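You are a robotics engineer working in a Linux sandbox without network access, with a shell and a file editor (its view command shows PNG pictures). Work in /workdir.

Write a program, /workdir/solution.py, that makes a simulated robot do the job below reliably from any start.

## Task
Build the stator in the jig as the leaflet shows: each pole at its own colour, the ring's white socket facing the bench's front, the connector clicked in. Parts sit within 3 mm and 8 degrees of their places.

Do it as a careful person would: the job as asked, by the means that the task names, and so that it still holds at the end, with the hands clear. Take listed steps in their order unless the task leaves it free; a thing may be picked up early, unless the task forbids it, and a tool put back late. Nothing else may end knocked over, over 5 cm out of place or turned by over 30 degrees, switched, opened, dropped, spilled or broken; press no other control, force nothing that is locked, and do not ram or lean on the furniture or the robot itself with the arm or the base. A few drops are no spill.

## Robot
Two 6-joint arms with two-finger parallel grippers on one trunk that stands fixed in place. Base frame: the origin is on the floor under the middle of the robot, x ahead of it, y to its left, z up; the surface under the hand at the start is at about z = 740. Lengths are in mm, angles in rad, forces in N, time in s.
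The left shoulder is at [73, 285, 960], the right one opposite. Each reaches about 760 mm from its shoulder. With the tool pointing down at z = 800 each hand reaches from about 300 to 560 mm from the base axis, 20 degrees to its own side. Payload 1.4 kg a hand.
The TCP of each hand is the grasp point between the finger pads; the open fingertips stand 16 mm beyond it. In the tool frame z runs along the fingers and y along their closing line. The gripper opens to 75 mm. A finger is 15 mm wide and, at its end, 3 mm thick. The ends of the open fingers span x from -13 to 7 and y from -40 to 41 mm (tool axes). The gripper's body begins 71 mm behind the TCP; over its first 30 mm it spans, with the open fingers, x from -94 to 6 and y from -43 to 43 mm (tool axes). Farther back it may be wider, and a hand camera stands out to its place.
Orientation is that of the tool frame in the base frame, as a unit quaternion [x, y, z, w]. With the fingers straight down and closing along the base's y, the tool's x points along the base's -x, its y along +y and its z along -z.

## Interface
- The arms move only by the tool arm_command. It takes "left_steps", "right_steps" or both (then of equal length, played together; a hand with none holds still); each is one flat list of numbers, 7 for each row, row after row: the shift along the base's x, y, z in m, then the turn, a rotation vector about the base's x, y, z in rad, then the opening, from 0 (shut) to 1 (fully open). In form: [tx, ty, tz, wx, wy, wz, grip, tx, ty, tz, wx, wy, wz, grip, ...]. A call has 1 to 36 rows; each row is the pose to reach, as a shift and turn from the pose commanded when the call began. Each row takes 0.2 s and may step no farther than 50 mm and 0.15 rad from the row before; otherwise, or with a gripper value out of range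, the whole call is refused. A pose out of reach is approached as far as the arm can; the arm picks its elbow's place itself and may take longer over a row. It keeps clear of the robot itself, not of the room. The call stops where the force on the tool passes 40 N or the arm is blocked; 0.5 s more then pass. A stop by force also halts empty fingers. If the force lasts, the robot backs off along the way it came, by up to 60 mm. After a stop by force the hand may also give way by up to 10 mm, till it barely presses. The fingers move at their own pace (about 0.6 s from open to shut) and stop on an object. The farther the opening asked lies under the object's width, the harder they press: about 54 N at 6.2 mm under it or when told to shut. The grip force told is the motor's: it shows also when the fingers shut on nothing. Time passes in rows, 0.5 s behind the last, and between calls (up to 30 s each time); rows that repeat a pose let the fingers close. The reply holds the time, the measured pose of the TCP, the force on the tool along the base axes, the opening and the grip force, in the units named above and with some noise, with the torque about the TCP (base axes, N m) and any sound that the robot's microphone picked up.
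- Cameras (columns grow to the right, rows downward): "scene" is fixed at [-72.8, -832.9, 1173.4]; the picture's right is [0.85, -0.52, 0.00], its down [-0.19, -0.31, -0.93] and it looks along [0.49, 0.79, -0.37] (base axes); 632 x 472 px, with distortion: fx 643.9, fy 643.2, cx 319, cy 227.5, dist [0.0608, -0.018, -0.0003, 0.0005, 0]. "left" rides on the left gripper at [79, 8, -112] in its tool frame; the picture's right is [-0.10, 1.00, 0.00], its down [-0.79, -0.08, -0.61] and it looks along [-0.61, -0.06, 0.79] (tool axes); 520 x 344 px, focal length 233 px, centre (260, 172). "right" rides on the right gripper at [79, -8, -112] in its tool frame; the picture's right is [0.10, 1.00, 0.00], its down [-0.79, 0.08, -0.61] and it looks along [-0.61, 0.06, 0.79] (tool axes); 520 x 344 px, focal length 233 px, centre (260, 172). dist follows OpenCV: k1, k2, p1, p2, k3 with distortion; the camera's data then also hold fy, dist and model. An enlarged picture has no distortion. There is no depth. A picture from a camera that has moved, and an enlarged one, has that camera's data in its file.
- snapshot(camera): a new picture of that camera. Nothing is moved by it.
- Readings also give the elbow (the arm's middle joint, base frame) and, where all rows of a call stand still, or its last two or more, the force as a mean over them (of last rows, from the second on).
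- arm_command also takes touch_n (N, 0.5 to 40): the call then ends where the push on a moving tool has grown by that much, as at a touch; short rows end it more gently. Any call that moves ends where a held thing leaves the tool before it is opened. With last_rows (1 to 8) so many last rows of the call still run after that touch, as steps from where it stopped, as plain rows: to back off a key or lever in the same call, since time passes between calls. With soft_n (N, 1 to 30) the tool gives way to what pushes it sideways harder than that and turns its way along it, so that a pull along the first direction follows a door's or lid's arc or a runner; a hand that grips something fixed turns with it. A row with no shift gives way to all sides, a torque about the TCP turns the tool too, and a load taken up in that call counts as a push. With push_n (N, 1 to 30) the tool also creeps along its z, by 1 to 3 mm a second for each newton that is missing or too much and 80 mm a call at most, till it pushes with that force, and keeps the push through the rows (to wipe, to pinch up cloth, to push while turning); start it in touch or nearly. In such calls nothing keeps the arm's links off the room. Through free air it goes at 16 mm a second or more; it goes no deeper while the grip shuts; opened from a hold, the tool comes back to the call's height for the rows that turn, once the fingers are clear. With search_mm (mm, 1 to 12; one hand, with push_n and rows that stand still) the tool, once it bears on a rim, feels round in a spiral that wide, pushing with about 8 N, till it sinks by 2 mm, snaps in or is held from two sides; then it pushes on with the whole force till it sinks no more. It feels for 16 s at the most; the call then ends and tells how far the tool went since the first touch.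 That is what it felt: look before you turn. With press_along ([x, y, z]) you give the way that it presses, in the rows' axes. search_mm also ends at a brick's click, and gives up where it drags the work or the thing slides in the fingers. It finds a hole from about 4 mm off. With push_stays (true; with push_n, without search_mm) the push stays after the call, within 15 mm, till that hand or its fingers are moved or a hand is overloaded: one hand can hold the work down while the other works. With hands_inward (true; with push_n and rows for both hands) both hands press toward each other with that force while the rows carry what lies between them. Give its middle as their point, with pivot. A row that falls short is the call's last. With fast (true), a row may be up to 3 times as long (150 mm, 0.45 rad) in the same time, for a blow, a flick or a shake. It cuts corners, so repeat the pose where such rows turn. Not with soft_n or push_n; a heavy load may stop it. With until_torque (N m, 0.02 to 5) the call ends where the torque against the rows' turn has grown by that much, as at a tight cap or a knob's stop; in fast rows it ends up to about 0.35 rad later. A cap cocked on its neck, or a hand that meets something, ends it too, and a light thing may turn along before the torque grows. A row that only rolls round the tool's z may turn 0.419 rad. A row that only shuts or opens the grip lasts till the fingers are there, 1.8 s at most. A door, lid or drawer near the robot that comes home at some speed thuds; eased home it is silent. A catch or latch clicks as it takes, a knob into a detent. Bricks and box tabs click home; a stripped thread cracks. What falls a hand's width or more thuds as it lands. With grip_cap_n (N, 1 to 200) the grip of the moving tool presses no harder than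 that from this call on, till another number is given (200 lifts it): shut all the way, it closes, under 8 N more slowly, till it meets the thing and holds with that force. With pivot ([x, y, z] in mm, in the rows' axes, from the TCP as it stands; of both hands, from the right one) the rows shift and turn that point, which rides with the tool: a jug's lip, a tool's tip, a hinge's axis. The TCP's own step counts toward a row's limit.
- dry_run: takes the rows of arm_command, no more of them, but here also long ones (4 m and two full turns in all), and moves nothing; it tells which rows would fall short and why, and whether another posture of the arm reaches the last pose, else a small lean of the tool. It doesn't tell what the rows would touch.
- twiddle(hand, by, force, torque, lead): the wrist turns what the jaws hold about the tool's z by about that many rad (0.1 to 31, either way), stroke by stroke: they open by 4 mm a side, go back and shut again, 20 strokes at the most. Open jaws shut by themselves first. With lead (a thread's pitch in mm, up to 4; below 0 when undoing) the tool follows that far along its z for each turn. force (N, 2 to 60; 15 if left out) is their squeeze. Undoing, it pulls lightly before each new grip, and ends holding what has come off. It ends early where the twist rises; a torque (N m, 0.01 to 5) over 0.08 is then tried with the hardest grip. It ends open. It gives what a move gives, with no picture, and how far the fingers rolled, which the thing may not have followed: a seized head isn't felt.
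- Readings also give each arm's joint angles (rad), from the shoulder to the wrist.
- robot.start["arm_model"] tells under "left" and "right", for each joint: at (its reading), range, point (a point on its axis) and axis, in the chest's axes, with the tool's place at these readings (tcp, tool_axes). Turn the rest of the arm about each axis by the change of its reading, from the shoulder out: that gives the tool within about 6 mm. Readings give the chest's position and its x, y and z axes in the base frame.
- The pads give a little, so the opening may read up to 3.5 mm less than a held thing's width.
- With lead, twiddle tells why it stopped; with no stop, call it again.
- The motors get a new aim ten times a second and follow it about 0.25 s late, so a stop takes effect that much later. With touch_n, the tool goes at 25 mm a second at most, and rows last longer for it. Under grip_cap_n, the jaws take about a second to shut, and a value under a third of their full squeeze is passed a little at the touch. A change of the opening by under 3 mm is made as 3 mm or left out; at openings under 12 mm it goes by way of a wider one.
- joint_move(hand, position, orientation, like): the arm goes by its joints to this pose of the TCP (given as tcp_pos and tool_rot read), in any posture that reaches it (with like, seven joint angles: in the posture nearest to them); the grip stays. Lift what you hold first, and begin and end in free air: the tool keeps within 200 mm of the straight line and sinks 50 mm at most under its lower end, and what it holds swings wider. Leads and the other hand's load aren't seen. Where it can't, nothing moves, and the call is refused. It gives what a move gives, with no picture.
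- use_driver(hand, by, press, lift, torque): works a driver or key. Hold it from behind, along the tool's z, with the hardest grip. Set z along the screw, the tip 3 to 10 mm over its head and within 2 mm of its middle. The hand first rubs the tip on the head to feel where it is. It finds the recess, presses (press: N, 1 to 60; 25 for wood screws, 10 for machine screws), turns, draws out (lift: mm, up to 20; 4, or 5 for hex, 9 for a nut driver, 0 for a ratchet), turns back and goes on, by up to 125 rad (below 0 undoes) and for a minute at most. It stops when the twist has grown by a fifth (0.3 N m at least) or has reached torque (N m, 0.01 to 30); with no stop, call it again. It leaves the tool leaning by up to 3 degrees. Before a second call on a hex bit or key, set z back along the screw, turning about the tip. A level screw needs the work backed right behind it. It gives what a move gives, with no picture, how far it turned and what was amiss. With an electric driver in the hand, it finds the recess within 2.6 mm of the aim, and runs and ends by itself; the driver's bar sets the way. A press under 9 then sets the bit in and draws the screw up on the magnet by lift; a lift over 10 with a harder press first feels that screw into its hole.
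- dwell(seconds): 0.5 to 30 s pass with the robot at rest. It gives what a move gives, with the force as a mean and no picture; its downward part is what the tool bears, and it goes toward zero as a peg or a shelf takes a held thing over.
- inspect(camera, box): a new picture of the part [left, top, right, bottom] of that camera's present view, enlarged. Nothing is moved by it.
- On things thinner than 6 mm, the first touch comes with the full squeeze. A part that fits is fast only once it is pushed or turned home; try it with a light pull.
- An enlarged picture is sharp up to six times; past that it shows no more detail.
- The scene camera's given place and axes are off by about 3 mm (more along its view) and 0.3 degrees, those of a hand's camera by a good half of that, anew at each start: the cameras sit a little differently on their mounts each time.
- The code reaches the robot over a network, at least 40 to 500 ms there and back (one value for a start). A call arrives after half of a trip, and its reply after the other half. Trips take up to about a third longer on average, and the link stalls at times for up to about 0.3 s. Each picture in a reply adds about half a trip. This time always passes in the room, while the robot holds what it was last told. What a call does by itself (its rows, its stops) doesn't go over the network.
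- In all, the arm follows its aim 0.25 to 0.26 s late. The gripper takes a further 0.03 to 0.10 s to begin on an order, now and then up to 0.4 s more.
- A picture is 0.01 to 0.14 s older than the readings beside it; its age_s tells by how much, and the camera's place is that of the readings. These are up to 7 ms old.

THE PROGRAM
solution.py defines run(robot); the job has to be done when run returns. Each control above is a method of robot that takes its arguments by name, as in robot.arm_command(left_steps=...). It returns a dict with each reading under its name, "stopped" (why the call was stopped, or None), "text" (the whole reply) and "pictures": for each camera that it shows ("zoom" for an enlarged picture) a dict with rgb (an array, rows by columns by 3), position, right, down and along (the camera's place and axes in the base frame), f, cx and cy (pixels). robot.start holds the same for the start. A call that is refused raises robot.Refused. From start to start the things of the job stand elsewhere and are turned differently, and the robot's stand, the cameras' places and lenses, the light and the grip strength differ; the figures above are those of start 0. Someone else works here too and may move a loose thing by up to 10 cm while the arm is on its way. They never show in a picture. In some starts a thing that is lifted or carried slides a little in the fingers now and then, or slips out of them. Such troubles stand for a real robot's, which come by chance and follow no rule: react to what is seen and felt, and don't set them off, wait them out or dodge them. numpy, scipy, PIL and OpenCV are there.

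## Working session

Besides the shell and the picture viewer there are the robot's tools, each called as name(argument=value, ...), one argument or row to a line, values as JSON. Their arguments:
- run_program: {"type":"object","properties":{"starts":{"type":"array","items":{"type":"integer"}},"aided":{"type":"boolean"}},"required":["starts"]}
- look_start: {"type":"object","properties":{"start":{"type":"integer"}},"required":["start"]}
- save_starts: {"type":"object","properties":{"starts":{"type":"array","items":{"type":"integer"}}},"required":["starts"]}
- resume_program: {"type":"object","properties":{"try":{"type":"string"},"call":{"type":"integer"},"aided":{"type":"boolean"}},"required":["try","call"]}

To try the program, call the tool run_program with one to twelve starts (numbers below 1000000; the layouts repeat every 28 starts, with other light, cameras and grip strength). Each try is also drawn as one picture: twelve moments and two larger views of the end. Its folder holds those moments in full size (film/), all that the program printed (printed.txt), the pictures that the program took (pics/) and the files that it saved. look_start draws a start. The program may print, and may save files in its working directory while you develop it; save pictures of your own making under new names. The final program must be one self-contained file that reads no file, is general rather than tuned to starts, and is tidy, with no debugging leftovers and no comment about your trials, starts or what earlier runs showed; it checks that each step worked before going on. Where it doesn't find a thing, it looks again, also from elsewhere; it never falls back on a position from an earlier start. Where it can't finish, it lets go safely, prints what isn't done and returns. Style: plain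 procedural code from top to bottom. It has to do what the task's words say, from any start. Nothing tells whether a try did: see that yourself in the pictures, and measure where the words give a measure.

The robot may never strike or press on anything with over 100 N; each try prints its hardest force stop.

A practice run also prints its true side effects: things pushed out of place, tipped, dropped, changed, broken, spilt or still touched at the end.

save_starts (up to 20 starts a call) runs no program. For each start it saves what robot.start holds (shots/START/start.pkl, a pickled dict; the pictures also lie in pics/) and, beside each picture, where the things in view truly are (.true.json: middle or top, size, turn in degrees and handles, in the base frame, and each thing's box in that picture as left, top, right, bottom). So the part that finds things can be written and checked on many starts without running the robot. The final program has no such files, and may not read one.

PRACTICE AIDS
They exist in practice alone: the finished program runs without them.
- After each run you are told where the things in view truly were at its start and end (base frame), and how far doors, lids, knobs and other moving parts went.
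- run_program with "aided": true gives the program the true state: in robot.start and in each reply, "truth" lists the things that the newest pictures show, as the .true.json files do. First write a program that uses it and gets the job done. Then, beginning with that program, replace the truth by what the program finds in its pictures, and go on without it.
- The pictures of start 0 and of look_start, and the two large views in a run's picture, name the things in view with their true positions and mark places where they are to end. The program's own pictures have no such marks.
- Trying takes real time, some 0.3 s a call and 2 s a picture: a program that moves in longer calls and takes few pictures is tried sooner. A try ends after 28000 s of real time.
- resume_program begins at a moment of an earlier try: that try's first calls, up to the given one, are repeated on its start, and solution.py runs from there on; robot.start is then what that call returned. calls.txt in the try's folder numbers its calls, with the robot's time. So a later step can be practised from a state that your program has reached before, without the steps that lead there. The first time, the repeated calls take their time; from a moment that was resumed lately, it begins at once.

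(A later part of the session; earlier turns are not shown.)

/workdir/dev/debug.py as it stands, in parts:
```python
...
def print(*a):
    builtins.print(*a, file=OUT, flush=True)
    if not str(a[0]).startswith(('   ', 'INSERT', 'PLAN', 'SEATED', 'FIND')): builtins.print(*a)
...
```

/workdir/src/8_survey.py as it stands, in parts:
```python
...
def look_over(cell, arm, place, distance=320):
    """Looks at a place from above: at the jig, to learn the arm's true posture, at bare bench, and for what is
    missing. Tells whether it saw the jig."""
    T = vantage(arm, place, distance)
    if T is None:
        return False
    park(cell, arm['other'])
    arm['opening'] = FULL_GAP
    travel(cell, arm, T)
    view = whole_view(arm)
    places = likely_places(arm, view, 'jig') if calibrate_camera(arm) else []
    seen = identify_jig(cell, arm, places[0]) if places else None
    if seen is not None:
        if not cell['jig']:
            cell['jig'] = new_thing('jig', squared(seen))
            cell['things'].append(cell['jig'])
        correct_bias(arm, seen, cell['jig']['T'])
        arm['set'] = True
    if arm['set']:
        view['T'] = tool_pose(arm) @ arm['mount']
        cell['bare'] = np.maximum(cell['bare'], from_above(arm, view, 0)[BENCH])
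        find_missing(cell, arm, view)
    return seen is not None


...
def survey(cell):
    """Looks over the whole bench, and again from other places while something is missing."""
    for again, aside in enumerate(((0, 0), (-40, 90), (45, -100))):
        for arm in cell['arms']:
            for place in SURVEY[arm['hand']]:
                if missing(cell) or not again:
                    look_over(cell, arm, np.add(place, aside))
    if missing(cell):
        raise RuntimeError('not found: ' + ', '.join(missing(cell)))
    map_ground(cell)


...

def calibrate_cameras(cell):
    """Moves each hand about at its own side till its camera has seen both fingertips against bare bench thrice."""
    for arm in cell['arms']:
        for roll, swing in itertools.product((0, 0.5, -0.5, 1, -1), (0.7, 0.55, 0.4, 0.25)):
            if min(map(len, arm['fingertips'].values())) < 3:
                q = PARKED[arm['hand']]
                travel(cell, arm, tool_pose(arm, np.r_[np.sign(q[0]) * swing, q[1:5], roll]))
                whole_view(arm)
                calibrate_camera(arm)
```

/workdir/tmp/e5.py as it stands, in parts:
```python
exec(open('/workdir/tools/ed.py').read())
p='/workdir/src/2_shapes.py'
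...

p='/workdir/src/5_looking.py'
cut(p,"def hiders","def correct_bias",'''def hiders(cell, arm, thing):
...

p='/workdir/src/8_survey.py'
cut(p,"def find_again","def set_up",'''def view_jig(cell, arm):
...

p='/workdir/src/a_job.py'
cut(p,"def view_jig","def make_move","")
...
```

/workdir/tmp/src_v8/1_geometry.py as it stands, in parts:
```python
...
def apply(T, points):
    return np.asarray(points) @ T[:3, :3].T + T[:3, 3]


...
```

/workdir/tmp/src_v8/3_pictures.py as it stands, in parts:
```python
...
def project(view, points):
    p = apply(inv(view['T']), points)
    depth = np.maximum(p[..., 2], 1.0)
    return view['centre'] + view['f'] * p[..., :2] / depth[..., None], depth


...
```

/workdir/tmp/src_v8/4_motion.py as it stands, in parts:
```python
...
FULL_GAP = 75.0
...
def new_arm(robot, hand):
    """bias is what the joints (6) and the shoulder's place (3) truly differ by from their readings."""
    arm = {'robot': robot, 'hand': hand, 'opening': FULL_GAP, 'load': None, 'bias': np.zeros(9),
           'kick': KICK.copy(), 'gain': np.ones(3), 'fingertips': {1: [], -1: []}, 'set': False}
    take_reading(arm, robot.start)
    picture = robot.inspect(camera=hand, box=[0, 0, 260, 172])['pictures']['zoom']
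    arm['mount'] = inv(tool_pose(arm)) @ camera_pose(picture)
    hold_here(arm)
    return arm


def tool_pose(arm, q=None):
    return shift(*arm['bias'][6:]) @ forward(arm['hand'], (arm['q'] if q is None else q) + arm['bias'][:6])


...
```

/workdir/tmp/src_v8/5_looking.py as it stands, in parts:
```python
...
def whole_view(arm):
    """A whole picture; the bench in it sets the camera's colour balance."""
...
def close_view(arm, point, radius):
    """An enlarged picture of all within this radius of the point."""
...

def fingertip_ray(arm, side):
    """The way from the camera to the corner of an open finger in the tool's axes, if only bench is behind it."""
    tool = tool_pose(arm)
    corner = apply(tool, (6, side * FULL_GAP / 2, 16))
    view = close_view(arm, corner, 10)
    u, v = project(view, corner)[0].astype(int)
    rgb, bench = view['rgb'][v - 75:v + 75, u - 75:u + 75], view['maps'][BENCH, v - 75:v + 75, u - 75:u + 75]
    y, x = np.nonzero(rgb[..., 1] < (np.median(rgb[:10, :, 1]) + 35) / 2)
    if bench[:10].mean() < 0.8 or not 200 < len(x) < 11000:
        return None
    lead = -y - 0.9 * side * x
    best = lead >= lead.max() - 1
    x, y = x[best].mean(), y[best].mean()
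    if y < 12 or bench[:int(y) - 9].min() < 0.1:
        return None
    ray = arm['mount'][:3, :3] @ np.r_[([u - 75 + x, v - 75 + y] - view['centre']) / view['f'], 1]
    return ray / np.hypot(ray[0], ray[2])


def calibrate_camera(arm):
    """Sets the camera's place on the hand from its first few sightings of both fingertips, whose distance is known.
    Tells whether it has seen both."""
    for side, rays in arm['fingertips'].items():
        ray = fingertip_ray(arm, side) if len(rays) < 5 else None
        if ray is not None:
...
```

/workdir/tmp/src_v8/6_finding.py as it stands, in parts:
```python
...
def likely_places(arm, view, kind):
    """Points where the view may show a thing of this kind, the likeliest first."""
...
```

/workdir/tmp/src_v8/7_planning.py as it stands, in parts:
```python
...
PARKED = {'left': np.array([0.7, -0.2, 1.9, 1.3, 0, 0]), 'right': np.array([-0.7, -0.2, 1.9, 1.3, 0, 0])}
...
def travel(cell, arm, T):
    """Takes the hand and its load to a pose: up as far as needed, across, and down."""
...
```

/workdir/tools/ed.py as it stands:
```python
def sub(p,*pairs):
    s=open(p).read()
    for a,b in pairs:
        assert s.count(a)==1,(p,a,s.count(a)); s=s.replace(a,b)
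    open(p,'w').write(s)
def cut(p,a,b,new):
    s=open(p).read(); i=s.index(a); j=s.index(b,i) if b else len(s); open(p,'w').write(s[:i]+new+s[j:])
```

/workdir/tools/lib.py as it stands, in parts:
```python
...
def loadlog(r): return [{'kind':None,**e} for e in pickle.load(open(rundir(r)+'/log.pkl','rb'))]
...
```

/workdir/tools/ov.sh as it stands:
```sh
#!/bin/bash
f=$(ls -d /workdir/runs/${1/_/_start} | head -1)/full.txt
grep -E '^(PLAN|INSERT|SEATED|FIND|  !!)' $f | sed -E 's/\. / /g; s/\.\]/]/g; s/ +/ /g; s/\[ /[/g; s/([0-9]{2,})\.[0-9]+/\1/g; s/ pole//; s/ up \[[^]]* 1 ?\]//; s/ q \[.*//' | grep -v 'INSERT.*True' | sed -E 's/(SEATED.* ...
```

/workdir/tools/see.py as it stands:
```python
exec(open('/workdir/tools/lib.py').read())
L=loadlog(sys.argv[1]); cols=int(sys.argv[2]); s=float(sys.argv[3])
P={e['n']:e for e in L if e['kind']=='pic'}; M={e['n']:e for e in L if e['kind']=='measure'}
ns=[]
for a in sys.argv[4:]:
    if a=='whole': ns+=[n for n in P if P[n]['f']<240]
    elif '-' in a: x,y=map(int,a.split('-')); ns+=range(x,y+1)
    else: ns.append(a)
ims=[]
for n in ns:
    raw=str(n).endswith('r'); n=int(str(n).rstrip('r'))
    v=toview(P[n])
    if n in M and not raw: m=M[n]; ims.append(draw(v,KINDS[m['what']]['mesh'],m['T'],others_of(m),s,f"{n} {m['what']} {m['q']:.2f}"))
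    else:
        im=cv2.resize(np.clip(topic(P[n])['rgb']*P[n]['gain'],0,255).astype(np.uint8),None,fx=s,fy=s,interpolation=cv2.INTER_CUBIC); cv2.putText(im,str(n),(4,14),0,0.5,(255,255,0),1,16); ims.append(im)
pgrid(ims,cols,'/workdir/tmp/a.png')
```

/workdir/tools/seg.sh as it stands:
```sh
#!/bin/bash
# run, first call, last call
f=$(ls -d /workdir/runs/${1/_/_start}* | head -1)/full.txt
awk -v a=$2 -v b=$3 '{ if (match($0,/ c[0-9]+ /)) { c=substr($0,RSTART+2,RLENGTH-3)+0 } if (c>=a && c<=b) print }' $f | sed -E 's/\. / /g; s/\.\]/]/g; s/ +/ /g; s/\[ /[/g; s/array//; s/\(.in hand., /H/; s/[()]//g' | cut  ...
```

View /workdir/tmp/a.png

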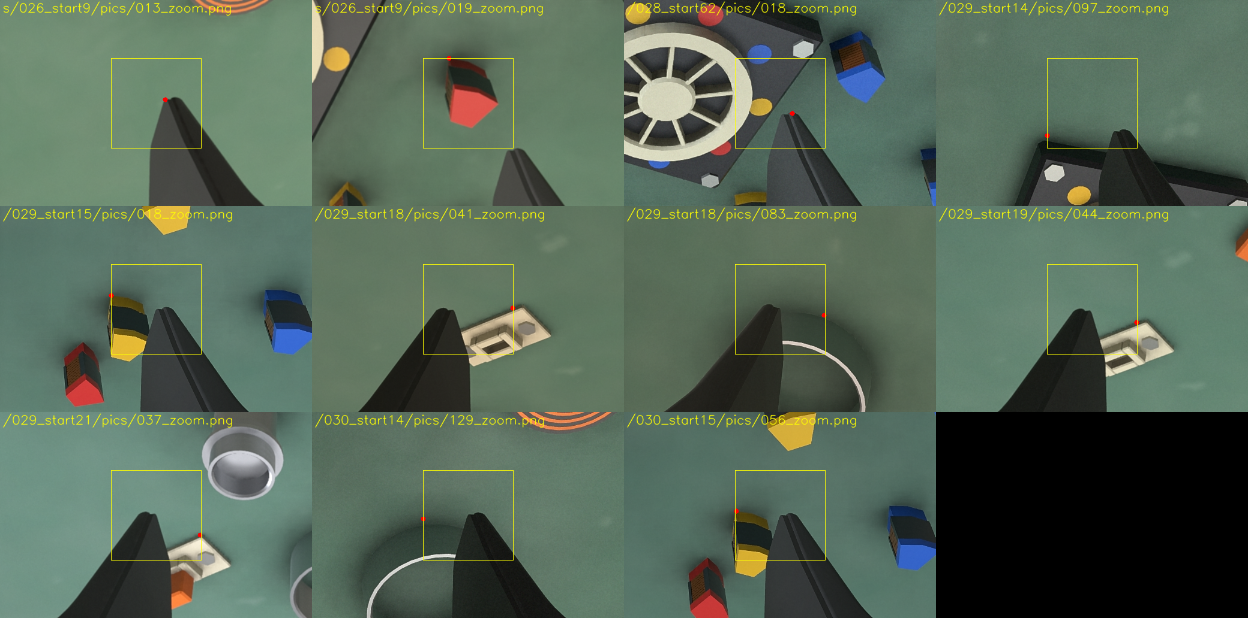

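```bash
cd /workdir && python - <<'E'
exec(open('tools/ed.py').read())
cut('src/5_looking.py','def fingertip_ray',None,'''def fingertip_ray(arm, side):
    """The way from the camera to the corner of an open finger, in the tool's axes; None if it doesn't show plainly."""
    corner = apply(tool_pose(arm), (6, side * FULL_GAP / 2, 16))
    view = close_view(arm, corner, 10)
    u, v = project(view, corner)[0].astype(int)
    green = view['rgb'][v - 75:v + 75, u - 75:u + 75, 1]
    dark = np.argwhere(green < (np.median(green[:10]) + 35) / 2)[:, ::-1] - 75
    if not 200 < len(dark) < 11000:
        return None
    lead = dark @ [-0.9 * side, -1]
    tip = dark[lead >= lead.max() - 1].mean(0)
    ray = arm['mount'][:3, :3] @ np.r_[(tip + (u, v) - view['centre']) / view['f'], 1]
    return ray / np.hypot(ray[0], ray[2]) if np.abs(tip).max() < 65 else None


def agreed(rays):
    """The mean of three of the rays that agree, or None."""
    for three in itertools.combinations([ray for ray in rays if ray is not None], 3):
        if np.ptp(three, axis=0).max() < 0.0015:
            return np.mean(three, 0)
    return None


''')
cut('src/8_survey.py','def calibrate_cameras',None,'''def calibrate_camera(cell, arm):
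    """Sets the camera's place on the hand from where it sees the fingertips, whose distance is known. The hand moves
    about at its own side, so that nothing behind the fingers is taken for them."""
    rays, parked = {1: [], -1: []}, PARKED[arm['hand']]
    for swing, roll in itertools.product((1, 0.8, 0.6, 0.4), (0, 0.3, 0.6, -0.6, -0.3)):
        travel(cell, arm, tool_pose(arm, np.r_[swing * parked[0], parked[1:5], roll]))
        whole_view(arm)
        for side in rays:
            rays[side].append(fingertip_ray(arm, side))
        one, other = map(agreed, rays.values())
        if one is not None and other is not None:
            arm['mount'][:3, 3] = (6, 0, 16) - (FULL_GAP + 0.3) / (one - other)[1] * (one + other) / 2
            return
    raise RuntimeError(f"the {arm['hand']} camera did not see the fingertips")


''')
sub('src/8_survey.py',("likely_places(arm, view, 'jig') if calibrate_camera(arm) else []","likely_places(arm, view, 'jig')"))
sub('src/4_motion.py',("'fingertips': {1: [], -1: []}, ",""))
sub('src/a_job.py',("        calibrate_cameras(cell)\n","        for arm in cell['arms']:\n            calibrate_camera(cell, arm)\n"))
E
./mk.sh; tools/seg.sh 030_14 715 740 150 | grep -v '^ tap' | tail -42
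```

```text
INSERT c716 True
 move c718 t=1358.0 right rows 5 to [455.04 -105.73 812.86] err [0 3 -2 1 -0 0] [-0.11 -0.04 -0.69] gap 21.3
 #426 jig q=0.94 [0.28 -0.32 0.67 0.08 0.09 -0.11] 
 #427 blue pole q=0.97 [-0.62 -0.37 0.12 0.38 0.05 -1.08] 
SEATED c720 blue pole True released at [-0.62 0.42 1.54 0.61 0.26 -0.51] now [-0.71 -0.13 0.12 0.37 -0.08 -1.08]
 move c721 t=1365.9 right rows 22 to [443.62 -103.39 865.03] err [-3 -5 24 -11 -1 -2] [-1.8 -2.06 -3.22] gap 74.6
 #429 identify jig [430 -104 760] True [0.82]
 #430 red pole q=0.76 [0 -0.64 -0.76 -0.02 0.09 -0.25] 
SEATED c724 red pole True released at [0.57 -0.27 0.17 0.03 0.13 0.01] now [0.55 -0.32 -0.76 -0.08 0.03 -0.25]
 #431 red pole q=0.59 [-1.23 -0.46 3.91 -0.03 -0.05 0.31] 
SEATED c725 red pole False released at [0.84 0 -0.35 0.04 -0.19 0.66] now [-1.01 0.83 3.91 -0.06 0 0.31]
 #432 red pole q=0.99 [-0.72 -0.5 -0.42 -0.02 0.14 0.8 ] 
SEATED c726 red pole True released at [0.72 0.73 -0.32 -0.06 -0.23 0.77] now [0.72 0.5 -0.42 0.02 -0.14 0.8 ]
 #433 yellow pole q=0.97 [-0.71 -0.08 -0.31 -0.08 0.1 0.87] 
SEATED c727 yellow pole True released at [0.7 -0.62 0.31 0.06 0.11 0.92] now [0.59 -0.39 -0.31 -0 -0.13 0.87]
 #434 yellow pole q=0.96 [0.32 0.11 -0.89 0.08 0.15 -0.2 ] 
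SEATED c728 yellow pole True released at [0.35 0.22 0.11 0.04 -0.03 -0.24] now [0.26 0.21 -0.89 0.03 0.17 -0.2 ]
 #435 yellow pole q=0.88 [-0.43 0.71 -0.9 0.01 0.02 0.18] 
SEATED c729 yellow pole True released at [0.76 0.68 0.34 0.01 -0.15 0.27] now [0.77 0.3 -0.9 0.01 -0.01 0.18]
 #436 blue pole q=0.94 [0.18 0.94 -0.25 -0 -0.04 -0.43] 
SEATED c730 blue pole True released at [-0.99 0.02 0.07 0.36 0.01 -0.06] now [-0.95 0.01 -0.25 0.04 0.01 -0.43]
 #437 blue pole q=0.80 [-0.18 0.89 -0.51 0.1 0.16 -0.12] 
SEATED c731 blue pole True released at [0.79 -0.42 0.08 -0.16 -0.25 -0.19] now [0.7 -0.57 -0.51 0.02 -0.18 -0.12]
 #438 blue pole q=0.52 [-0.63 -0.23 -0.5 0.05 0.09 -1.55] 
SEATED c732 blue pole True released at [-0.71 -0.13 0.12 0.37 -0.08 -1.08] now [-0.67 0 -0.5 0.08 0.06 -1.55]
 move c733 t=1382.1 right rows 20 to [211.25 -463.38 997.99] err [-2 -6 -1 -17 2 -2] [2.55 -3.39 1.67] gap 74.6
 move c734 t=1388.5 left rows 25 to [407.98 -97.73 866.67] err [-2 11 -9 2 -2 2] [0.11 -0.78 -2.75] gap 75.0
 #440 identify jig [430 -114 760] True [0.77]
 #441 red pole q=0.52 [-3.1 1.87 4.38 0.13 -0.27 -0.03] 
SEATED c737 red pole False released at [-1.01 0.83 3.91 -0.06 0 0.31] now [0.07 3.62 4.38 -0.17 -0.25 -0.03]
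FIND c737 again red pole [441.54 -87.29 771.38]
 move c738 t=1395.0 left rows 6 to [396.84 -69.57 936.43] err [-1 -9 3 -5 -1 1] [0.23 -0.94 3.53] gap 75.0
 #443 identify jig [434 -104 760] True [0.92]
```

```bash
cd /workdir && python tools/see.py 030_14 3 0.8 429r 431 431r 438 441 441r; cp tmp/a.png tmp/b.png; tools/ov.sh 030_15 130 | sed -n '71,300p' | grep -v 'True'; tools/seg.sh 030_15 786 800 120 | grep '#'
```

```text
FIND c831 again red [446 -81 754] blue pole [413 -85 769 ]
FIND c848 found [449 -84 757 ] [-0.12 -0.2 0.97] [414 -85 768] [0 -0.01 1 ]
FIND c848 survey
FIND c891 surveyed [('jig', 430, -99, 758), ('yel', 450, -106, 766), ('red', 441, -116, 766), ('red', 410, -100, 767), ('yel', 415
PLAN c891 red [449 -84 757 ] up [-0.12 -0.2 0.97] left seat [440 -81 754 ] effort inf z [-0.76 -0.05 -0.64] [0.66 -0.38 -0.64]
SEATED c900 blue False released at [0.94 0.06 1.46 -0.43 -0.22 0.57] now [0.17 0.82 2.76 -0.16 -0.06 0.52]
SEATED c905 blue False released at [0.17 0.82 2.76 -0.16 -0.06 0.52] now [1.35 0.45 2.57 -0.06 0.06 0.67]
FIND c905 again red [449 -84 757 ] blue pole [413 -85 769]
FIND c923 found [443 -83 766] [0.09 0.23 0.97] [413 -85 769] [0 -0.01 1 ]
PLAN c923 blue [413 -85 769] right seat [414 -86 754 ] effort 4.69 z [0.27 0.33 -0.9 ] [0.27 0.32 -0.91]
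PLAN c962 red [443 -83 766] up [0.09 0.23 0.97] right seat [440 -81 754 ] effort 26 z [0.07 0.07 -1 ] [0.22 -0.13 -0.97]
PLAN c1045 blue [502 109 753] left seat [426 -118 754 ] effort 3.83 z [0.1 -0.49 -0.87] [0.49 -0.09 -0.87]
PLAN c1092 blue [411 64 747] up [-0.99 0.16 0.01] right bench [330 -32 740] effort 10 z [0.62 0.45 -0.64] [0.49 -0.41 -0.77]
PLAN c1110 blue [329 -33 748] right seat [449 -92 754 ] effort 2.11 z [0.2 0.37 -0.91] [-0.14 0.4 -0.91]
SEATED c1152 red False released at [0.8 0.52 0.09 -0.02 -0.28 0.14] now [1.21 0.57 2.82 0.16 -0.02 0.03]
PLAN c1164 shell [323 -174 750] right seat [430 -99 761 ] effort 0.43 z [0 0 -1] [0 0 -1]
PLAN c1211 ring [337 -266 744] right seat [430 -99 780 ] effort 0.49 z [0 0 -1] [0 0 -1]
PLAN c1236 can [552 -183 759] right seat [430 -99 766 ] effort 2.02 z [0.41 0.11 -0.91] [0.41 0.11 -0.91]
PLAN c1276 connector [491 -236 744] up [1 0.01 0 ] right bench* [378 -192 744] effort 8.49 z [0.02 0.08 -1 ] [0.09 -0 -1 ]
PLAN c1294 connector [378 -201 743] up [1 0 0.01] right seat [408 -98 794] effort 5.33 z [0 0.57 -0.82] [0.82 0 -0.58]
 !! call 1347 ['heard: snap']
 #450 red pole q=0.89 [-0.43 0.87 1.02 0.24 -0.18 0.23] 
 #451 red pole q=0.86 [-0.94 -0.57 0.31 -0.03 0.34 -0.11] 
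 #452 yellow pole q=0.93 [-0.19 0.05 0.32 -0.14 0.14 0.94] 
 #453 yellow pole q=0.96 [-0.6 -0.39 0.59 0.01 0.1 1.32] 
 #454 yellow pole q=0.93 [-1.04 0.69 1 0.04 -0.15 0.16] 
 #455 blue pole q=0.88 [-0.34 0.06 0.45 0.33 0.2 0.97] 
 #457 identify jig [430 -98 760] True [0.84]
 #458 red pole q=0.40 [2.51 -3.64 2.33 0.12 0.09 0.09] 
 #460 identify blue pole [398 54 764] False [0.24 0.22 0.29 0.11 0.3 0.13]
 #461 identify blue pole [416 66 764] True [0.17 0.26 0.38 0.51 0.39 0.35 0.94]
```

View /workdir/tmp/b.png

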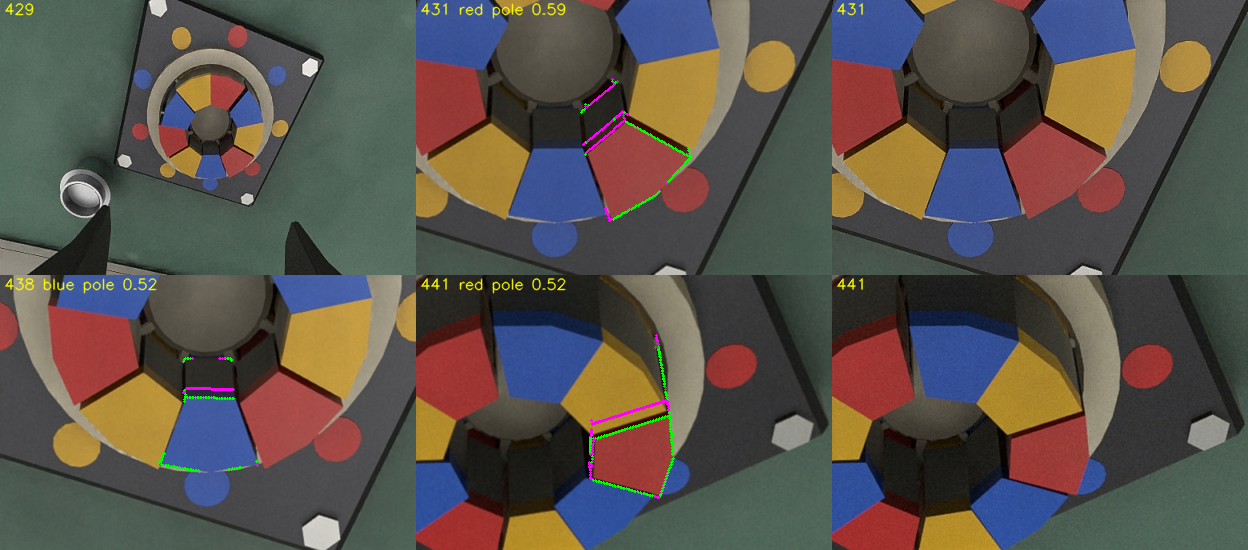

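run_program(
  starts=[14,15,20,42,43,44,45,46,47,48,50,51],
)

```text
start 14: the program ran to its end; ended at 1196 s after 649 calls; force stops 0; side effects: none; picture: runs/031_start14/film.png
truly, at the start (base frame, mm): red wound pole middle [496.0, 3.0, 753.0], turned 115.0 degrees; yellow wound pole middle [396.0, -7.0, 753.0], turned 168.0 degrees; blue wound pole middle [502.0, 48.0, 753.0], turned 178.0 degrees; red wound pole middle [315.0, -7.0, 753.0], turned 159.0 degrees; yellow wound pole middle [540.0, 63.0, 753.0], turned 178.0 degrees; blue wound pole middle [362.0, 1.0, 753.0], turned -177.0 degrees; red wound pole middle [454.0, 40.0, 753.0], turned -90.0 degrees; yellow wound pole middle [372.0, 118.0, 753.0], turned -168.0 degrees; blue wound pole middle [501.0, 101.0, 753.0], turned -50.0 degrees; stator shell middle [387.0, -251.0, 751.0], turned 176.0 degrees; bus ring middle [281.0, -209.0, 749.0], turned -73.0 degrees; rotor can middle [509.0, -151.0, 759.0], turned -88.0 degrees; phase connector middle [495.0, -325.0, 754.0], turned -90.0 degrees; nine-pole stator leaflet middle [676.0, -96.0, 873.0], turned -87.0 degrees
truly, at the end (base frame, mm): red wound pole middle [455.0, -73.0, 767.0], turned 59.0 degrees; yellow wound pole middle [429.0, -103.0, 767.0], turned -141.0 degrees; blue wound pole middle [464.0, -83.0, 767.0], turned 20.0 degrees; red wound pole middle [424.0, -90.0, 767.0], turned 179.0 degrees; yellow wound pole middle [464.0, -97.0, 767.0], turned -19.0 degrees; blue wound pole middle [430.0, -77.0, 767.0], turned 139.0 degrees; red wound pole middle [455.0, -108.0, 767.0], turned -60.0 degrees; yellow wound pole middle [441.0, -71.0, 767.0], turned 98.0 degrees; blue wound pole middle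 [441.0, -110.0, 767.0], turned -100.0 degrees; stator shell middle [444.0, -91.0, 773.0], turned -122.0 degrees; bus ring middle [444.0, -90.0, 789.0], turned -90.0 degrees; rotor can middle [445.0, -90.0, 785.0], turned -89.0 degrees; phase connector middle [422.0, -90.0, 803.0], turned -91.0 degrees
  !! call 636 ['heard: snap']
The stator is built.
wall 1342 cpu 165 calls 649

start 15: the program ran to its end; ended at 1465 s after 748 calls; force stops 0; side effects: none; picture: runs/031_start15/film.png
truly, at the start (base frame, mm): red wound pole middle [387.0, -47.0, 753.0], turned 144.0 degrees; yellow wound pole middle [547.0, 56.0, 753.0], turned -177.0 degrees; blue wound pole middle [390.0, 37.0, 753.0], turned -142.0 degrees; red wound pole middle [338.0, 85.0, 753.0], turned 142.0 degrees; yellow wound pole middle [481.0, 37.0, 753.0], turned -136.0 degrees; blue wound pole middle [450.0, 86.0, 753.0], turned -144.0 degrees; red wound pole middle [582.0, 53.0, 753.0], turned 145.0 degrees; yellow wound pole middle [262.0, 105.0, 753.0], turned 156.0 degrees; blue wound pole middle [518.0, 119.0, 753.0], turned -168.0 degrees; stator shell middle [338.0, -165.0, 751.0], turned -89.0 degrees; bus ring middle [352.0, -261.0, 749.0], turned -87.0 degrees; rotor can middle [566.0, -175.0, 759.0], turned 95.0 degrees; phase connector middle [508.0, -229.0, 744.0], turned 75.0 degrees; nine-pole stator leaflet middle [748.0, -179.0, 873.0], turned -100.0 degrees
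truly, at the end (base frame, mm): red wound pole middle [424.0, -90.0, 767.0], turned -179.0 degrees; yellow wound pole middle [441.0, -70.0, 767.0], turned 100.0 degrees; blue wound pole middle [429.0, -77.0, 767.0], turned 140.0 degrees; red wound pole middle [455.0, -73.0, 767.0], turned 58.0 degrees; yellow wound pole middle [463.0, -97.0, 767.0], turned -19.0 degrees; blue wound pole middle [441.0, -110.0, 767.0], turned -100.0 degrees; red wound pole middle [455.0, -108.0, 767.0], turned -60.0 degrees; yellow wound pole middle [429.0, -103.0, 767.0], turned -140.0 degrees; blue wound pole middle [464.0, -83.0, 767.0], turned 19.0 degrees; stator shell middle [444.0, -90.0, 773.0], turned -149.0 degrees; bus ring middle [444.0, -90.0, 789.0], turned -89.0 degrees; rotor can middle [444.0, -90.0, 785.0], turned 90.0 degrees; phase connector middle [422.0, -91.0, 803.0], turned 90.0 degrees
  !! call 735 ['heard: snap']
The stator is built.
wall 1560 cpu 220 calls 748

start 20: the program ran to its end; ended at 1112 s after 711 calls; force stops 0; side effects: none; picture: runs/031_start20/film.png
truly, at the start (base frame, mm): red wound pole middle [489.0, 73.0, 753.0], turned 67.0 degrees; yellow wound pole middle [366.0, 36.0, 753.0], turned 178.0 degrees; blue wound pole middle [564.0, 125.0, 753.0], turned -156.0 degrees; red wound pole middle [327.0, 150.0, 753.0], turned -174.0 degrees; yellow wound pole middle [382.0, 84.0, 753.0], turned -135.0 degrees; blue wound pole middle [300.0, 69.0, 753.0], turned -172.0 degrees; red wound pole middle [579.0, 181.0, 753.0], turned -24.0 degrees; yellow wound pole middle [450.0, 125.0, 753.0], turned 125.0 degrees; blue wound pole middle [509.0, 183.0, 753.0], turned 176.0 degrees; stator shell middle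 [467.0, -90.0, 751.0], turned -170.0 degrees; bus ring middle [386.0, -221.0, 749.0], turned -40.0 degrees; rotor can middle [595.0, -9.0, 759.0], turned -168.0 degrees; phase connector middle [495.0, -225.0, 754.0], turned -90.0 degrees; nine-pole stator leaflet middle [731.0, 39.0, 873.0], turned -89.0 degrees
truly, at the end (base frame, mm): red wound pole middle [424.0, 10.0, 767.0], turned 180.0 degrees; yellow wound pole middle [429.0, -3.0, 767.0], turned -141.0 degrees; stator shell middle [444.0, 9.0, 773.0], turned -141.0 degrees; bus ring middle [444.0, 10.0, 789.0], turned -90.0 degrees; rotor can middle [445.0, 10.0, 785.0], turned -169.0 degrees; phase connector middle [423.0, 10.0, 803.0], turned -90.0 degrees
  !! call 698 ['heard: snap']
The stator is built.
wall 1334 cpu 195 calls 711

start 42: the program ran to its end; ended at 1127 s after 859 calls; force stops 0; side effects: none; picture: runs/031_start42/film.png
truly, at the start (base frame, mm): red wound pole middle [496.0, 3.0, 753.0], turned 115.0 degrees; yellow wound pole middle [396.0, -7.0, 753.0], turned 168.0 degrees; blue wound pole middle [502.0, 48.0, 753.0], turned 178.0 degrees; red wound pole middle [315.0, -7.0, 753.0], turned 159.0 degrees; yellow wound pole middle [540.0, 63.0, 753.0], turned 178.0 degrees; blue wound pole middle [362.0, 1.0, 753.0], turned -177.0 degrees; red wound pole middle [454.0, 40.0, 753.0], turned -90.0 degrees; yellow wound pole middle [372.0, 118.0, 753.0], turned -168.0 degrees; blue wound pole middle [501.0, 101.0, 753.0], turned -50.0 degrees; stator shell middle [387.0, -251.0, 751.0], turned 176.0 degrees; bus ring middle [281.0, -209.0, 749.0], turned -73.0 degrees; rotor can middle [509.0, -151.0, 759.0], turned -88.0 degrees; phase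 connector middle [495.0, -325.0, 754.0], turned -90.0 degrees; nine-pole stator leaflet middle [676.0, -96.0, 873.0], turned -87.0 degrees
truly, at the end (base frame, mm): red wound pole middle [455.0, -72.0, 767.0], turned 60.0 degrees; blue wound pole middle [464.0, -83.0, 767.0], turned 20.0 degrees; red wound pole middle [424.0, -90.0, 767.0], turned -179.0 degrees; yellow wound pole middle [441.0, -70.0, 767.0], turned 101.0 degrees; blue wound pole middle [429.0, -77.0, 767.0], turned 142.0 degrees; red wound pole middle [455.0, -108.0, 767.0], turned -59.0 degrees; yellow wound pole middle [430.0, -103.0, 767.0], turned -140.0 degrees; blue wound pole middle [442.0, -110.0, 767.0], turned -100.0 degrees; stator shell middle [444.0, -90.0, 773.0], turned -97.0 degrees; bus ring middle [444.0, -90.0, 789.0], turned -92.0 degrees; rotor can middle [445.0, -91.0, 785.0], turned -88.0 degrees; phase connector middle [423.0, -90.0, 803.0], turned -90.0 degrees
  !! call 206 ['stopped in row 6 (right hand): the held thing left the tool; the commanded pose is now the measured one']
  !! call 838 ['heard: snap']
The stator is built.
wall 1580 cpu 246 calls 859

start 43: the program ran to its end; ended at 1184 s after 747 calls; force stops 0; side effects: none; picture: runs/031_start43/film.png
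truly, at the start (base frame, mm): red wound pole middle [387.0, -47.0, 753.0], turned 144.0 degrees; yellow wound pole middle [547.0, 56.0, 753.0], turned -177.0 degrees; blue wound pole middle [390.0, 37.0, 753.0], turned -142.0 degrees; red wound pole middle [338.0, 85.0, 753.0], turned 142.0 degrees; yellow wound pole middle [481.0, 37.0, 753.0], turned -136.0 degrees; blue wound pole middle [450.0, 86.0, 753.0], turned -144.0 degrees; red wound pole middle [582.0, 53.0, 753.0], turned 145.0 degrees; yellow wound pole middle [262.0, 105.0, 753.0], turned 156.0 degrees; blue wound pole middle [518.0, 119.0, 753.0], turned -168.0 degrees; stator shell middle [338.0, -165.0, 751.0], turned -89.0 degrees; bus ring middle [352.0, -261.0, 749.0], turned -87.0 degrees; rotor can middle [566.0, -175.0, 759.0], turned 95.0 degrees; phase connector middle [508.0, -229.0, 744.0], turned 75.0 degrees
truly, at the end (base frame, mm): red wound pole middle [424.0, -90.0, 767.0], turned -180.0 degrees; yellow wound pole middle [441.0, -70.0, 767.0], turned 99.0 degrees; blue wound pole middle [429.0, -77.0, 767.0], turned 140.0 degrees; red wound pole middle [455.0, -73.0, 767.0], turned 58.0 degrees; yellow wound pole middle [464.0, -97.0, 767.0], turned -19.0 degrees; blue wound pole middle [441.0, -111.0, 767.0], turned -99.0 degrees; red wound pole middle [455.0, -108.0, 767.0], turned -58.0 degrees; yellow wound pole middle [429.0, -103.0, 767.0], turned -141.0 degrees; blue wound pole middle [463.0, -83.0, 767.0], turned 19.0 degrees; stator shell middle [445.0, -90.0, 773.0], turned -147.0 degrees; bus ring middle [445.0, -91.0, 789.0], turned -89.0 degrees; rotor can middle [444.0, -91.0, 785.0], turned 90.0 degrees; phase connector middle [423.0, -91.0, 803.0], turned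 91.0 degrees
  !! call 734 ['heard: snap']
The stator is built.
wall 1401 cpu 191 calls 747

start 44: the program ran to its end; ended at 1015 s after 796 calls; force stops 0; side effects: none; picture: runs/031_start44/film.png
truly, at the start (base frame, mm): red wound pole middle [328.0, 127.0, 753.0], turned -173.0 degrees; yellow wound pole middle [477.0, 126.0, 753.0], turned 84.0 degrees; blue wound pole middle [410.0, 118.0, 753.0], turned -100.0 degrees; red wound pole middle [535.0, 187.0, 753.0], turned 177.0 degrees; yellow wound pole middle [471.0, 164.0, 753.0], turned 9.0 degrees; blue wound pole middle [377.0, 179.0, 753.0], turned -172.0 degrees; red wound pole middle [492.0, 256.0, 753.0], turned 173.0 degrees; yellow wound pole middle [354.0, 278.0, 753.0], turned -139.0 degrees; blue wound pole middle [371.0, 226.0, 753.0], turned -156.0 degrees; stator shell middle [494.0, -25.0, 751.0], turned 153.0 degrees; bus ring middle [309.0, -171.0, 749.0], turned -32.0 degrees; rotor can middle [558.0, 138.0, 759.0], turned 140.0 degrees; phase connector middle [495.0, -175.0, 754.0], turned -90.0 degrees
truly, at the end (base frame, mm): red wound pole middle [424.0, 60.0, 767.0], turned -180.0 degrees; yellow wound pole middle [441.0, 80.0, 767.0], turned 99.0 degrees; yellow wound pole middle [429.0, 46.0, 767.0], turned -140.0 degrees; blue wound pole middle [429.0, 74.0, 767.0], turned 139.0 degrees; stator shell middle [443.0, 61.0, 773.0], turned 154.0 degrees; bus ring middle [444.0, 60.0, 789.0], turned -92.0 degrees; rotor can middle [444.0, 60.0, 785.0], turned 119.0 degrees; phase connector middle [422.0, 61.0, 803.0], turned -92.0 degrees
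  !! call 676 ['stopped in row 7 (left hand): the held thing left the tool; the commanded pose is now the measured one']
  !! call 783 ['heard: snap']
The stator is built.
wall 1356 cpu 176 calls 796

start 45: the program ran to its end; ended at 1230 s after 821 calls; force stops 0; side effects: none; picture: runs/031_start45/film.png
truly, at the start (base frame, mm): red wound pole middle [556.0, 141.0, 753.0], turned 156.0 degrees; yellow wound pole middle [467.0, 196.0, 753.0], turned -146.0 degrees; blue wound pole middle [578.0, 189.0, 753.0], turned 178.0 degrees; red wound pole middle [378.0, 163.0, 753.0], turned 131.0 degrees; yellow wound pole middle [538.0, 248.0, 753.0], turned 162.0 degrees; blue wound pole middle [492.0, 156.0, 753.0], turned -142.0 degrees; red wound pole middle [602.0, 290.0, 753.0], turned -55.0 degrees; yellow wound pole middle [524.0, 205.0, 753.0], turned -159.0 degrees; blue wound pole middle [609.0, 246.0, 753.0], turned -147.0 degrees; stator shell middle [398.0, 49.0, 751.0], turned -69.0 degrees; bus ring middle [428.0, -115.0, 749.0], turned 38.0 degrees; rotor can middle [524.0, -92.0, 759.0], turned -77.0 degrees; phase connector middle [523.0, -252.0, 744.0], turned -164.0 degrees
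truly, at the end (base frame, mm): yellow wound pole middle [479.0, 46.0, 767.0], turned -139.0 degrees; yellow wound pole middle [492.0, 80.0, 767.0], turned 100.0 degrees; red wound pole middle [474.0, 60.0, 767.0], turned 179.0 degrees; blue wound pole middle [480.0, 73.0, 767.0], turned 140.0 degrees; stator shell middle [494.0, 60.0, 773.0], turned -70.0 degrees; bus ring middle [495.0, 60.0, 789.0], turned -88.0 degrees; rotor can middle [495.0, 60.0, 785.0], turned -50.0 degrees; phase connector middle [473.0, 59.0, 803.0], turned 89.0 degrees
  !! call 180 ['stopped in row 8 (left hand): the held thing left the tool; the commanded pose is now the measured one']
  !! call 535 ['stopped in row 6 (left hand): the held thing left the tool; the commanded pose is now the measured one']
  !! call 808 ['heard: snap']
The stator is built.
wall 1513 cpu 249 calls 821

start 46: the program ran to its end; ended at 1051 s after 799 calls; force stops 0; side effects: none; picture: runs/031_start46/film.png
truly, at the start (base frame, mm): red wound pole middle [382.0, 132.0, 753.0], turned -165.0 degrees; yellow wound pole middle [360.0, 96.0, 753.0], turned 168.0 degrees; blue wound pole middle [504.0, 164.0, 753.0], turned 167.0 degrees; red wound pole middle [577.0, 123.0, 753.0], turned -124.0 degrees; yellow wound pole middle [552.0, 210.0, 753.0], turned -157.0 degrees; blue wound pole middle [439.0, 63.0, 753.0], turned 161.0 degrees; red wound pole middle [576.0, 256.0, 753.0], turned 136.0 degrees; yellow wound pole middle [341.0, 140.0, 753.0], turned 155.0 degrees; blue wound pole middle [419.0, 227.0, 753.0], turned -137.0 degrees; stator shell middle [614.0, -308.0, 751.0], turned 175.0 degrees; bus ring middle [334.0, -107.0, 749.0], turned -40.0 degrees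; rotor can middle [509.0, 88.0, 759.0], turned -145.0 degrees; phase connector middle [664.0, -186.0, 744.0], turned -37.0 degrees
truly, at the end (base frame, mm): red wound pole middle [474.0, 10.0, 767.0], turned -180.0 degrees; yellow wound pole middle [479.0, -3.0, 767.0], turned -141.0 degrees; blue wound pole middle [513.0, 17.0, 767.0], turned 20.0 degrees; red wound pole middle [505.0, -8.0, 767.0], turned -58.0 degrees; yellow wound pole middle [513.0, 3.0, 767.0], turned -18.0 degrees; blue wound pole middle [479.0, 23.0, 767.0], turned 140.0 degrees; red wound pole middle [505.0, 27.0, 767.0], turned 60.0 degrees; yellow wound pole middle [492.0, 30.0, 767.0], turned 99.0 degrees; blue wound pole middle [491.0, -10.0, 767.0], turned -101.0 degrees; stator shell middle [494.0, 10.0, 773.0], turned -155.0 degrees; bus ring middle [494.0, 9.0, 789.0], turned -88.0 degrees; rotor can middle [494.0, 9.0, 785.0], turned -139.0 degrees; phase connector middle [472.0, 8.0, 803.0], turned 91.0 degrees
  !! call 786 ['heard: snap']
The stator is built.
wall 1404 cpu 218 calls 799

start 47: the program ran to its end; ended at 460 s after 312 calls; force stops 0; side effects: none; picture: runs/031_start47/film.png
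truly, at the start (base frame, mm): red wound pole middle [424.0, 122.0, 753.0], turned 170.0 degrees; yellow wound pole middle [493.0, 89.0, 753.0], turned -166.0 degrees; blue wound pole middle [517.0, 125.0, 753.0], turned 173.0 degrees; red wound pole middle [599.0, 206.0, 753.0], turned 174.0 degrees; yellow wound pole middle [481.0, 158.0, 753.0], turned -179.0 degrees; blue wound pole middle [344.0, 146.0, 753.0], turned -139.0 degrees; red wound pole middle [551.0, 286.0, 753.0], turned 164.0 degrees; yellow wound pole middle [331.0, 192.0, 753.0], turned 168.0 degrees; blue wound pole middle [491.0, 280.0, 753.0], turned -169.0 degrees; stator shell middle [415.0, -96.0, 751.0], turned 158.0 degrees; bus ring middle [578.0, -119.0, 749.0], turned -102.0 degrees; rotor can middle [655.0, 78.0, 759.0], turned 30.0 degrees; phase connector middle [516.0, -127.0, 744.0], turned -63.0 degrees
truly, at the end (base frame, mm): red wound pole middle [475.0, 10.0, 767.0], turned 180.0 degrees; yellow wound pole middle [493.0, 89.0, 753.0], turned -166.0 degrees; blue wound pole middle [517.0, 125.0, 753.0], turned 173.0 degrees; red wound pole middle [435.0, 21.0, 747.0], turned -166.0 degrees; yellow wound pole middle [481.0, 158.0, 753.0], turned -179.0 degrees; blue wound pole middle [344.0, 146.0, 753.0], turned -139.0 degrees; red wound pole middle [505.0, 28.0, 767.0], turned 60.0 degrees; yellow wound pole middle [331.0, 192.0, 753.0], turned 168.0 degrees; blue wound pole middle [491.0, 280.0, 753.0], turned -169.0 degrees; stator shell middle [415.0, -96.0, 751.0], turned 158.0 degrees; bus ring middle [578.0, -119.0, 749.0], turned -102.0 degrees; rotor can middle [655.0, 78.0, 759.0], turned 30.0 degrees; phase connector middle [516.0, -127.0, 744.0], turned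 -63.0 degrees
Not finished: the red pole could not be fitted. Not fitted: red pole, yellow pole, blue pole, shell, ring, can, connector.
wall 752 cpu 154 calls 312

start 48: the program ran to its end; ended at 1321 s after 788 calls; force stops 0; side effects: none; picture: runs/031_start48/film.png
truly, at the start (base frame, mm): red wound pole middle [489.0, 73.0, 753.0], turned 67.0 degrees; yellow wound pole middle [366.0, 36.0, 753.0], turned 178.0 degrees; blue wound pole middle [564.0, 125.0, 753.0], turned -156.0 degrees; red wound pole middle [327.0, 150.0, 753.0], turned -174.0 degrees; yellow wound pole middle [382.0, 84.0, 753.0], turned -135.0 degrees; blue wound pole middle [300.0, 69.0, 753.0], turned -172.0 degrees; red wound pole middle [579.0, 181.0, 753.0], turned -24.0 degrees; yellow wound pole middle [450.0, 125.0, 753.0], turned 125.0 degrees; blue wound pole middle [509.0, 183.0, 753.0], turned 176.0 degrees; stator shell middle [467.0, -90.0, 751.0], turned -170.0 degrees; bus ring middle [386.0, -221.0, 749.0], turned -40.0 degrees; rotor can middle [595.0, -9.0, 759.0], turned -168.0 degrees; phase connector middle [495.0, -225.0, 754.0], turned -90.0 degrees; nine-pole stator leaflet middle [731.0, 39.0, 873.0], turned -89.0 degrees
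truly, at the end (base frame, mm): yellow wound pole middle [442.0, 30.0, 767.0], turned 98.0 degrees; stator shell middle [444.0, 9.0, 773.0], turned -142.0 degrees; bus ring middle [443.0, 9.0, 789.0], turned -87.0 degrees; rotor can middle [444.0, 10.0, 785.0], turned -167.0 degrees; phase connector middle [422.0, 8.0, 803.0], turned -89.0 degrees
  !! call 161 ['stopped in row 8 (left hand): the held thing left the tool; the commanded pose is now the measured one']
  !! call 371 ['stopped in row 7 (left hand): the held thing left the tool; the commanded pose is now the measured one']
  !! call 775 ['heard: snap']
The stator is built.
wall 1509 cpu 219 calls 788

start 50: the program ran to its end; ended at 1038 s after 744 calls; force stops 0; side effects: none; picture: runs/031_start50/film.png
truly, at the start (base frame, mm): red wound pole middle [331.0, 110.0, 753.0], turned 171.0 degrees; yellow wound pole middle [383.0, 51.0, 753.0], turned 160.0 degrees; blue wound pole middle [469.0, 81.0, 753.0], turned 165.0 degrees; red wound pole middle [602.0, 203.0, 753.0], turned -155.0 degrees; yellow wound pole middle [641.0, 158.0, 753.0], turned -17.0 degrees; blue wound pole middle [532.0, 113.0, 753.0], turned -150.0 degrees; red wound pole middle [577.0, 243.0, 753.0], turned 174.0 degrees; yellow wound pole middle [395.0, 140.0, 753.0], turned -92.0 degrees; blue wound pole middle [393.0, 226.0, 753.0], turned -150.0 degrees; stator shell middle [246.0, -181.0, 751.0], turned 30.0 degrees; bus ring middle [388.0, -279.0, 749.0], turned 22.0 degrees; rotor can middle [395.0, -112.0, 759.0], turned -116.0 degrees; phase connector middle [500.0, -260.0, 744.0], turned 54.0 degrees; nine-pole stator leaflet middle [709.0, -109.0, 873.0], turned -85.0 degrees
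truly, at the end (base frame, mm): red wound pole middle [474.0, 9.0, 767.0], turned -180.0 degrees; yellow wound pole middle [491.0, 29.0, 767.0], turned 99.0 degrees; blue wound pole middle [479.0, 23.0, 767.0], turned 140.0 degrees; yellow wound pole middle [479.0, -3.0, 767.0], turned -140.0 degrees; stator shell middle [493.0, 9.0, 773.0], turned -2.0 degrees; bus ring middle [494.0, 9.0, 789.0], turned -90.0 degrees; rotor can middle [494.0, 9.0, 785.0], turned -119.0 degrees; phase connector middle [472.0, 9.0, 803.0], turned 91.0 degrees
  !! call 731 ['heard: snap']
The stator is built.
wall 1273 cpu 178 calls 744

start 51: the program ran to its end; ended at 1038 s after 782 calls; force stops 0; side effects: none; picture: runs/031_start51/film.png
truly, at the start (base frame, mm): red wound pole middle [326.0, 166.0, 753.0], turned 172.0 degrees; yellow wound pole middle [462.0, 184.0, 753.0], turned -169.0 degrees; blue wound pole middle [510.0, 62.0, 753.0], turned 172.0 degrees; red wound pole middle [509.0, 190.0, 753.0], turned -100.0 degrees; yellow wound pole middle [450.0, 228.0, 753.0], turned -167.0 degrees; blue wound pole middle [370.0, 197.0, 753.0], turned -175.0 degrees; red wound pole middle [542.0, 318.0, 753.0], turned 157.0 degrees; yellow wound pole middle [268.0, 294.0, 753.0], turned -105.0 degrees; blue wound pole middle [413.0, 306.0, 753.0], turned -158.0 degrees; stator shell middle [267.0, 77.0, 751.0], turned 84.0 degrees; bus ring middle [381.0, -67.0, 749.0], turned -128.0 degrees; rotor can middle [467.0, -56.0, 759.0], turned -166.0 degrees; phase connector middle [501.0, -145.0, 746.0], turned -113.0 degrees; nine-pole stator leaflet middle [660.0, 41.0, 873.0], turned -85.0 degrees
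truly, at the end (base frame, mm): red wound pole middle [424.0, 60.0, 767.0], turned 179.0 degrees; yellow wound pole middle [429.0, 47.0, 767.0], turned -140.0 degrees; stator shell middle [443.0, 60.0, 773.0], turned -5.0 degrees; bus ring middle [443.0, 60.0, 789.0], turned -89.0 degrees; rotor can middle [444.0, 60.0, 785.0], turned -140.0 degrees; phase connector middle [421.0, 60.0, 803.0], turned 90.0 degrees
  !! call 466 ['stopped in row 25 (left hand): the held thing left the tool; the commanded pose is now the measured one']
  !! call 769 ['heard: snap']
The stator is built.
wall 1348 cpu 189 calls 782
```

```bash
cd /workdir && tools/ov.sh 031_47 140 | grep -v 'True'; python - <<'E'
exec(open('tools/lib.py').read())
L=loadlog('031_47')
print([(e['n'],e['what'][:3],round(e['q'],2)) for e in L if e['kind']=='measure' and e['what']=='red pole' and abs(e['T'][2,2])<0.7])
E
```

```text
FIND c66 survey
FIND c95 surveyed [('jig', 493, 3, 758), ('red', 422, 114, 753), ('red', 549, 278, 751), ('yel', 330, 184, 752), ('yel', 490, 82, 753), ('ye
PLAN c95 red [421 114 753] left seat [472 3.42 754 ] effort 1.99 z [-0.06 -0.34 -0.94] [-0 -0.34 -0.94]
PLAN c133 red [548 278 751] left seat [502 20 754 ] effort 2.38 z [0.1 0.33 -0.94] [0.3 -0.17 -0.94]
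PLAN c176 red [598 196 751] left bench* [376 34 740] effort 8.12 z [0.38 -0.19 -0.91] [0.32 0.27 -0.91]
PLAN c196 red [374 33 752 ] right seat [502 -14 754 ] effort 2.34 z [0.36 -0.21 -0.91] [0.37 0.21 -0.91]
FIND c206 again red [374 33 752 ]
FIND c209 found [433 12 744] [0.34 0.94 -0 ]
PLAN c209 red [433 12 744] up [0.34 0.94 -0 ] left bench [372 4 740] effort inf z [-0.29 0.72 -0.63] [-0.11 -0.63 0.77]
FIND c214 again red [433 12 744]
FIND c218 found [434 14 744] [0.34 0.94 -0 ]
FIND c218 survey
FIND c257 surveyed [('jig', 493, 3, 758), ('red', 473, 3, 766), ('red', 503, 22, 766), ('red', 434, 14, 744), ('blu', 517, 122, 753), ('rin'
PLAN c257 red [434 14 744] up [0.34 0.94 -0 ] left bench [372 6 740] effort inf z [-0.29 0.72 -0.63] [-0.11 -0.63 0.77]
FIND c262 again red [434 14 744]
FIND c266 found [434 14 744 ] [0.34 0.94 -0 ]
PLAN c266 red [434 14 744 ] up [0.34 0.94 -0 ] left bench [372 6 740] effort inf z [-0.29 0.72 -0.63] [-0.11 -0.63 0.77]
FIND c271 again red [434 14 744 ]
FIND c275 found [434 14 744] [0.34 0.94 -0 ]
FIND c275 survey
FIND c311 surveyed [('jig', 493, 3, 758), ('red', 473, 3, 766), ('red', 503, 22, 766), ('red', 434, 14, 744), ('blu', 515, 118, 752), ('rin'
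PLAN c311 red [434 14 744] up [0.34 0.94 -0 ] left bench [372 6 740] effort inf z [-0.29 0.72 -0.63] [-0.11 -0.63 0.77]
[(128, 'red', 0.99), (135, 'red', 0.94), (169, 'red', 0.91), (176, 'red', 0.94)]
```

```bash
cd /workdir && tools/seg.sh 031_47 190 209 130 | grep -v '^ tap'; python tools/see.py 031_47 3 0.8 118 119 120 127 128r 135r
```

```text
 move c190 t=244.0 left rows 33 to [371.38 27.07 788.69] err [-1 3 -5 3 -1 0] [0.24 -0.78 -0.18] gap 16.1
 #119 red pole q=0.97 [-0.1 -0.15 0.1 -0.11 -0.1 -0.33] H[7.15, 1.76, 32.84]
 move c192 t=245.7 left rows 3 to [371.42 27.61 781.61] err [-0 2 -2 1 -0 4] [0.1 -0.31 -0.16] gap 16.1
 move c193 t=248.2 left rows 7 to [370.7 28.22 771.89] err [-1 -6 -14 28 -2 3] [-0.63 0.31 5.13] gap 16.1
 move c195 t=251.5 left rows 6 to [369.17 28.61 794.77] err [0 1 5 0 -2 0] [-1.11 1.61 -1.45] gap 33.1
 #120 red pole q=0.99 [-0.32 -0.98 0.54 -0.18 -0.74 -0.25] 
PLAN c196 red pole [374.8 33.52 752.7 ] up [-0.01 0 1 ] right seat [502.82 -14.03 754 ] effort 2.34 z [0.36 -0.21 -0.91] [0.37 0.2
 move c197 t=257.6 left rows 24 to [222.8 435.02 1003.96] err [3 5 -12 4 2 -0] [1.19 1.43 1.99] gap 33.1
 move c198 t=263.1 right rows 23 to [368.6 37.12 804.39] err [3 5 1 -3 -5 -2] [-2.13 0.98 -2.65] gap 28.1
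 #121 red pole q=0.11 [28.44 -2.96 1.86 -0.04 -0.16 64.46] 
 move c200 t=265.5 right rows 5 to [367.63 34.43 822.1 ] err [-2 -5 18 -10 0 -2] [-0.97 -2.69 -2.28] gap 28.1
 #122 red pole q=0.00 [0 0 0 0 0 0] 
 move c202 t=269.8 right rows 15 to [477.83 1.45 876.26] err [-2 3 -24 11 0 6] [2.18 0.63 4.61] gap 74.7
 #124 identify jig [500 6 760] True [0.85]
 #125 red pole q=0.99 [0.32 -0.1 -1.1 -0.17 0.03 -0.53] 
SEATED c205 red pole True released at [-0.02 0.69 -0.62 0.16 0.15 -0.14] now [-0.32 0.1 -1.1 0.17 -0.03 -0.53]
 #126 red pole q=0.95 [0.2 0.78 -0.39 -0.23 -0.37 -0.56] 
SEATED c206 red pole True released at [0.74 0.34 -0.33 0.21 -0.06 -0.14] now [0.77 0.22 -0.39 -0.44 0.01 -0.56]
FIND c206 again red pole [374.8 33.52 752.7 ]
 move c207 t=274.2 right rows 8 to [345.93 21.93 939.4 ] err [-1 2 -12 12 -2 -3] [-0.12 -0.4 2.35] gap 74.7
 #128 identify red pole [422 22 764] True [0.23 0.99]
FIND c209 found [433.61 12.79 744.99] [0.34 0.94 -0 ]
PLAN c209 red pole [433.61 12.79 744.99] up [0.34 0.94 -0 ] left bench [372 4 740] effort inf z [-0.29 0.72 -0.63] [-0.11 -0.63 0.
```

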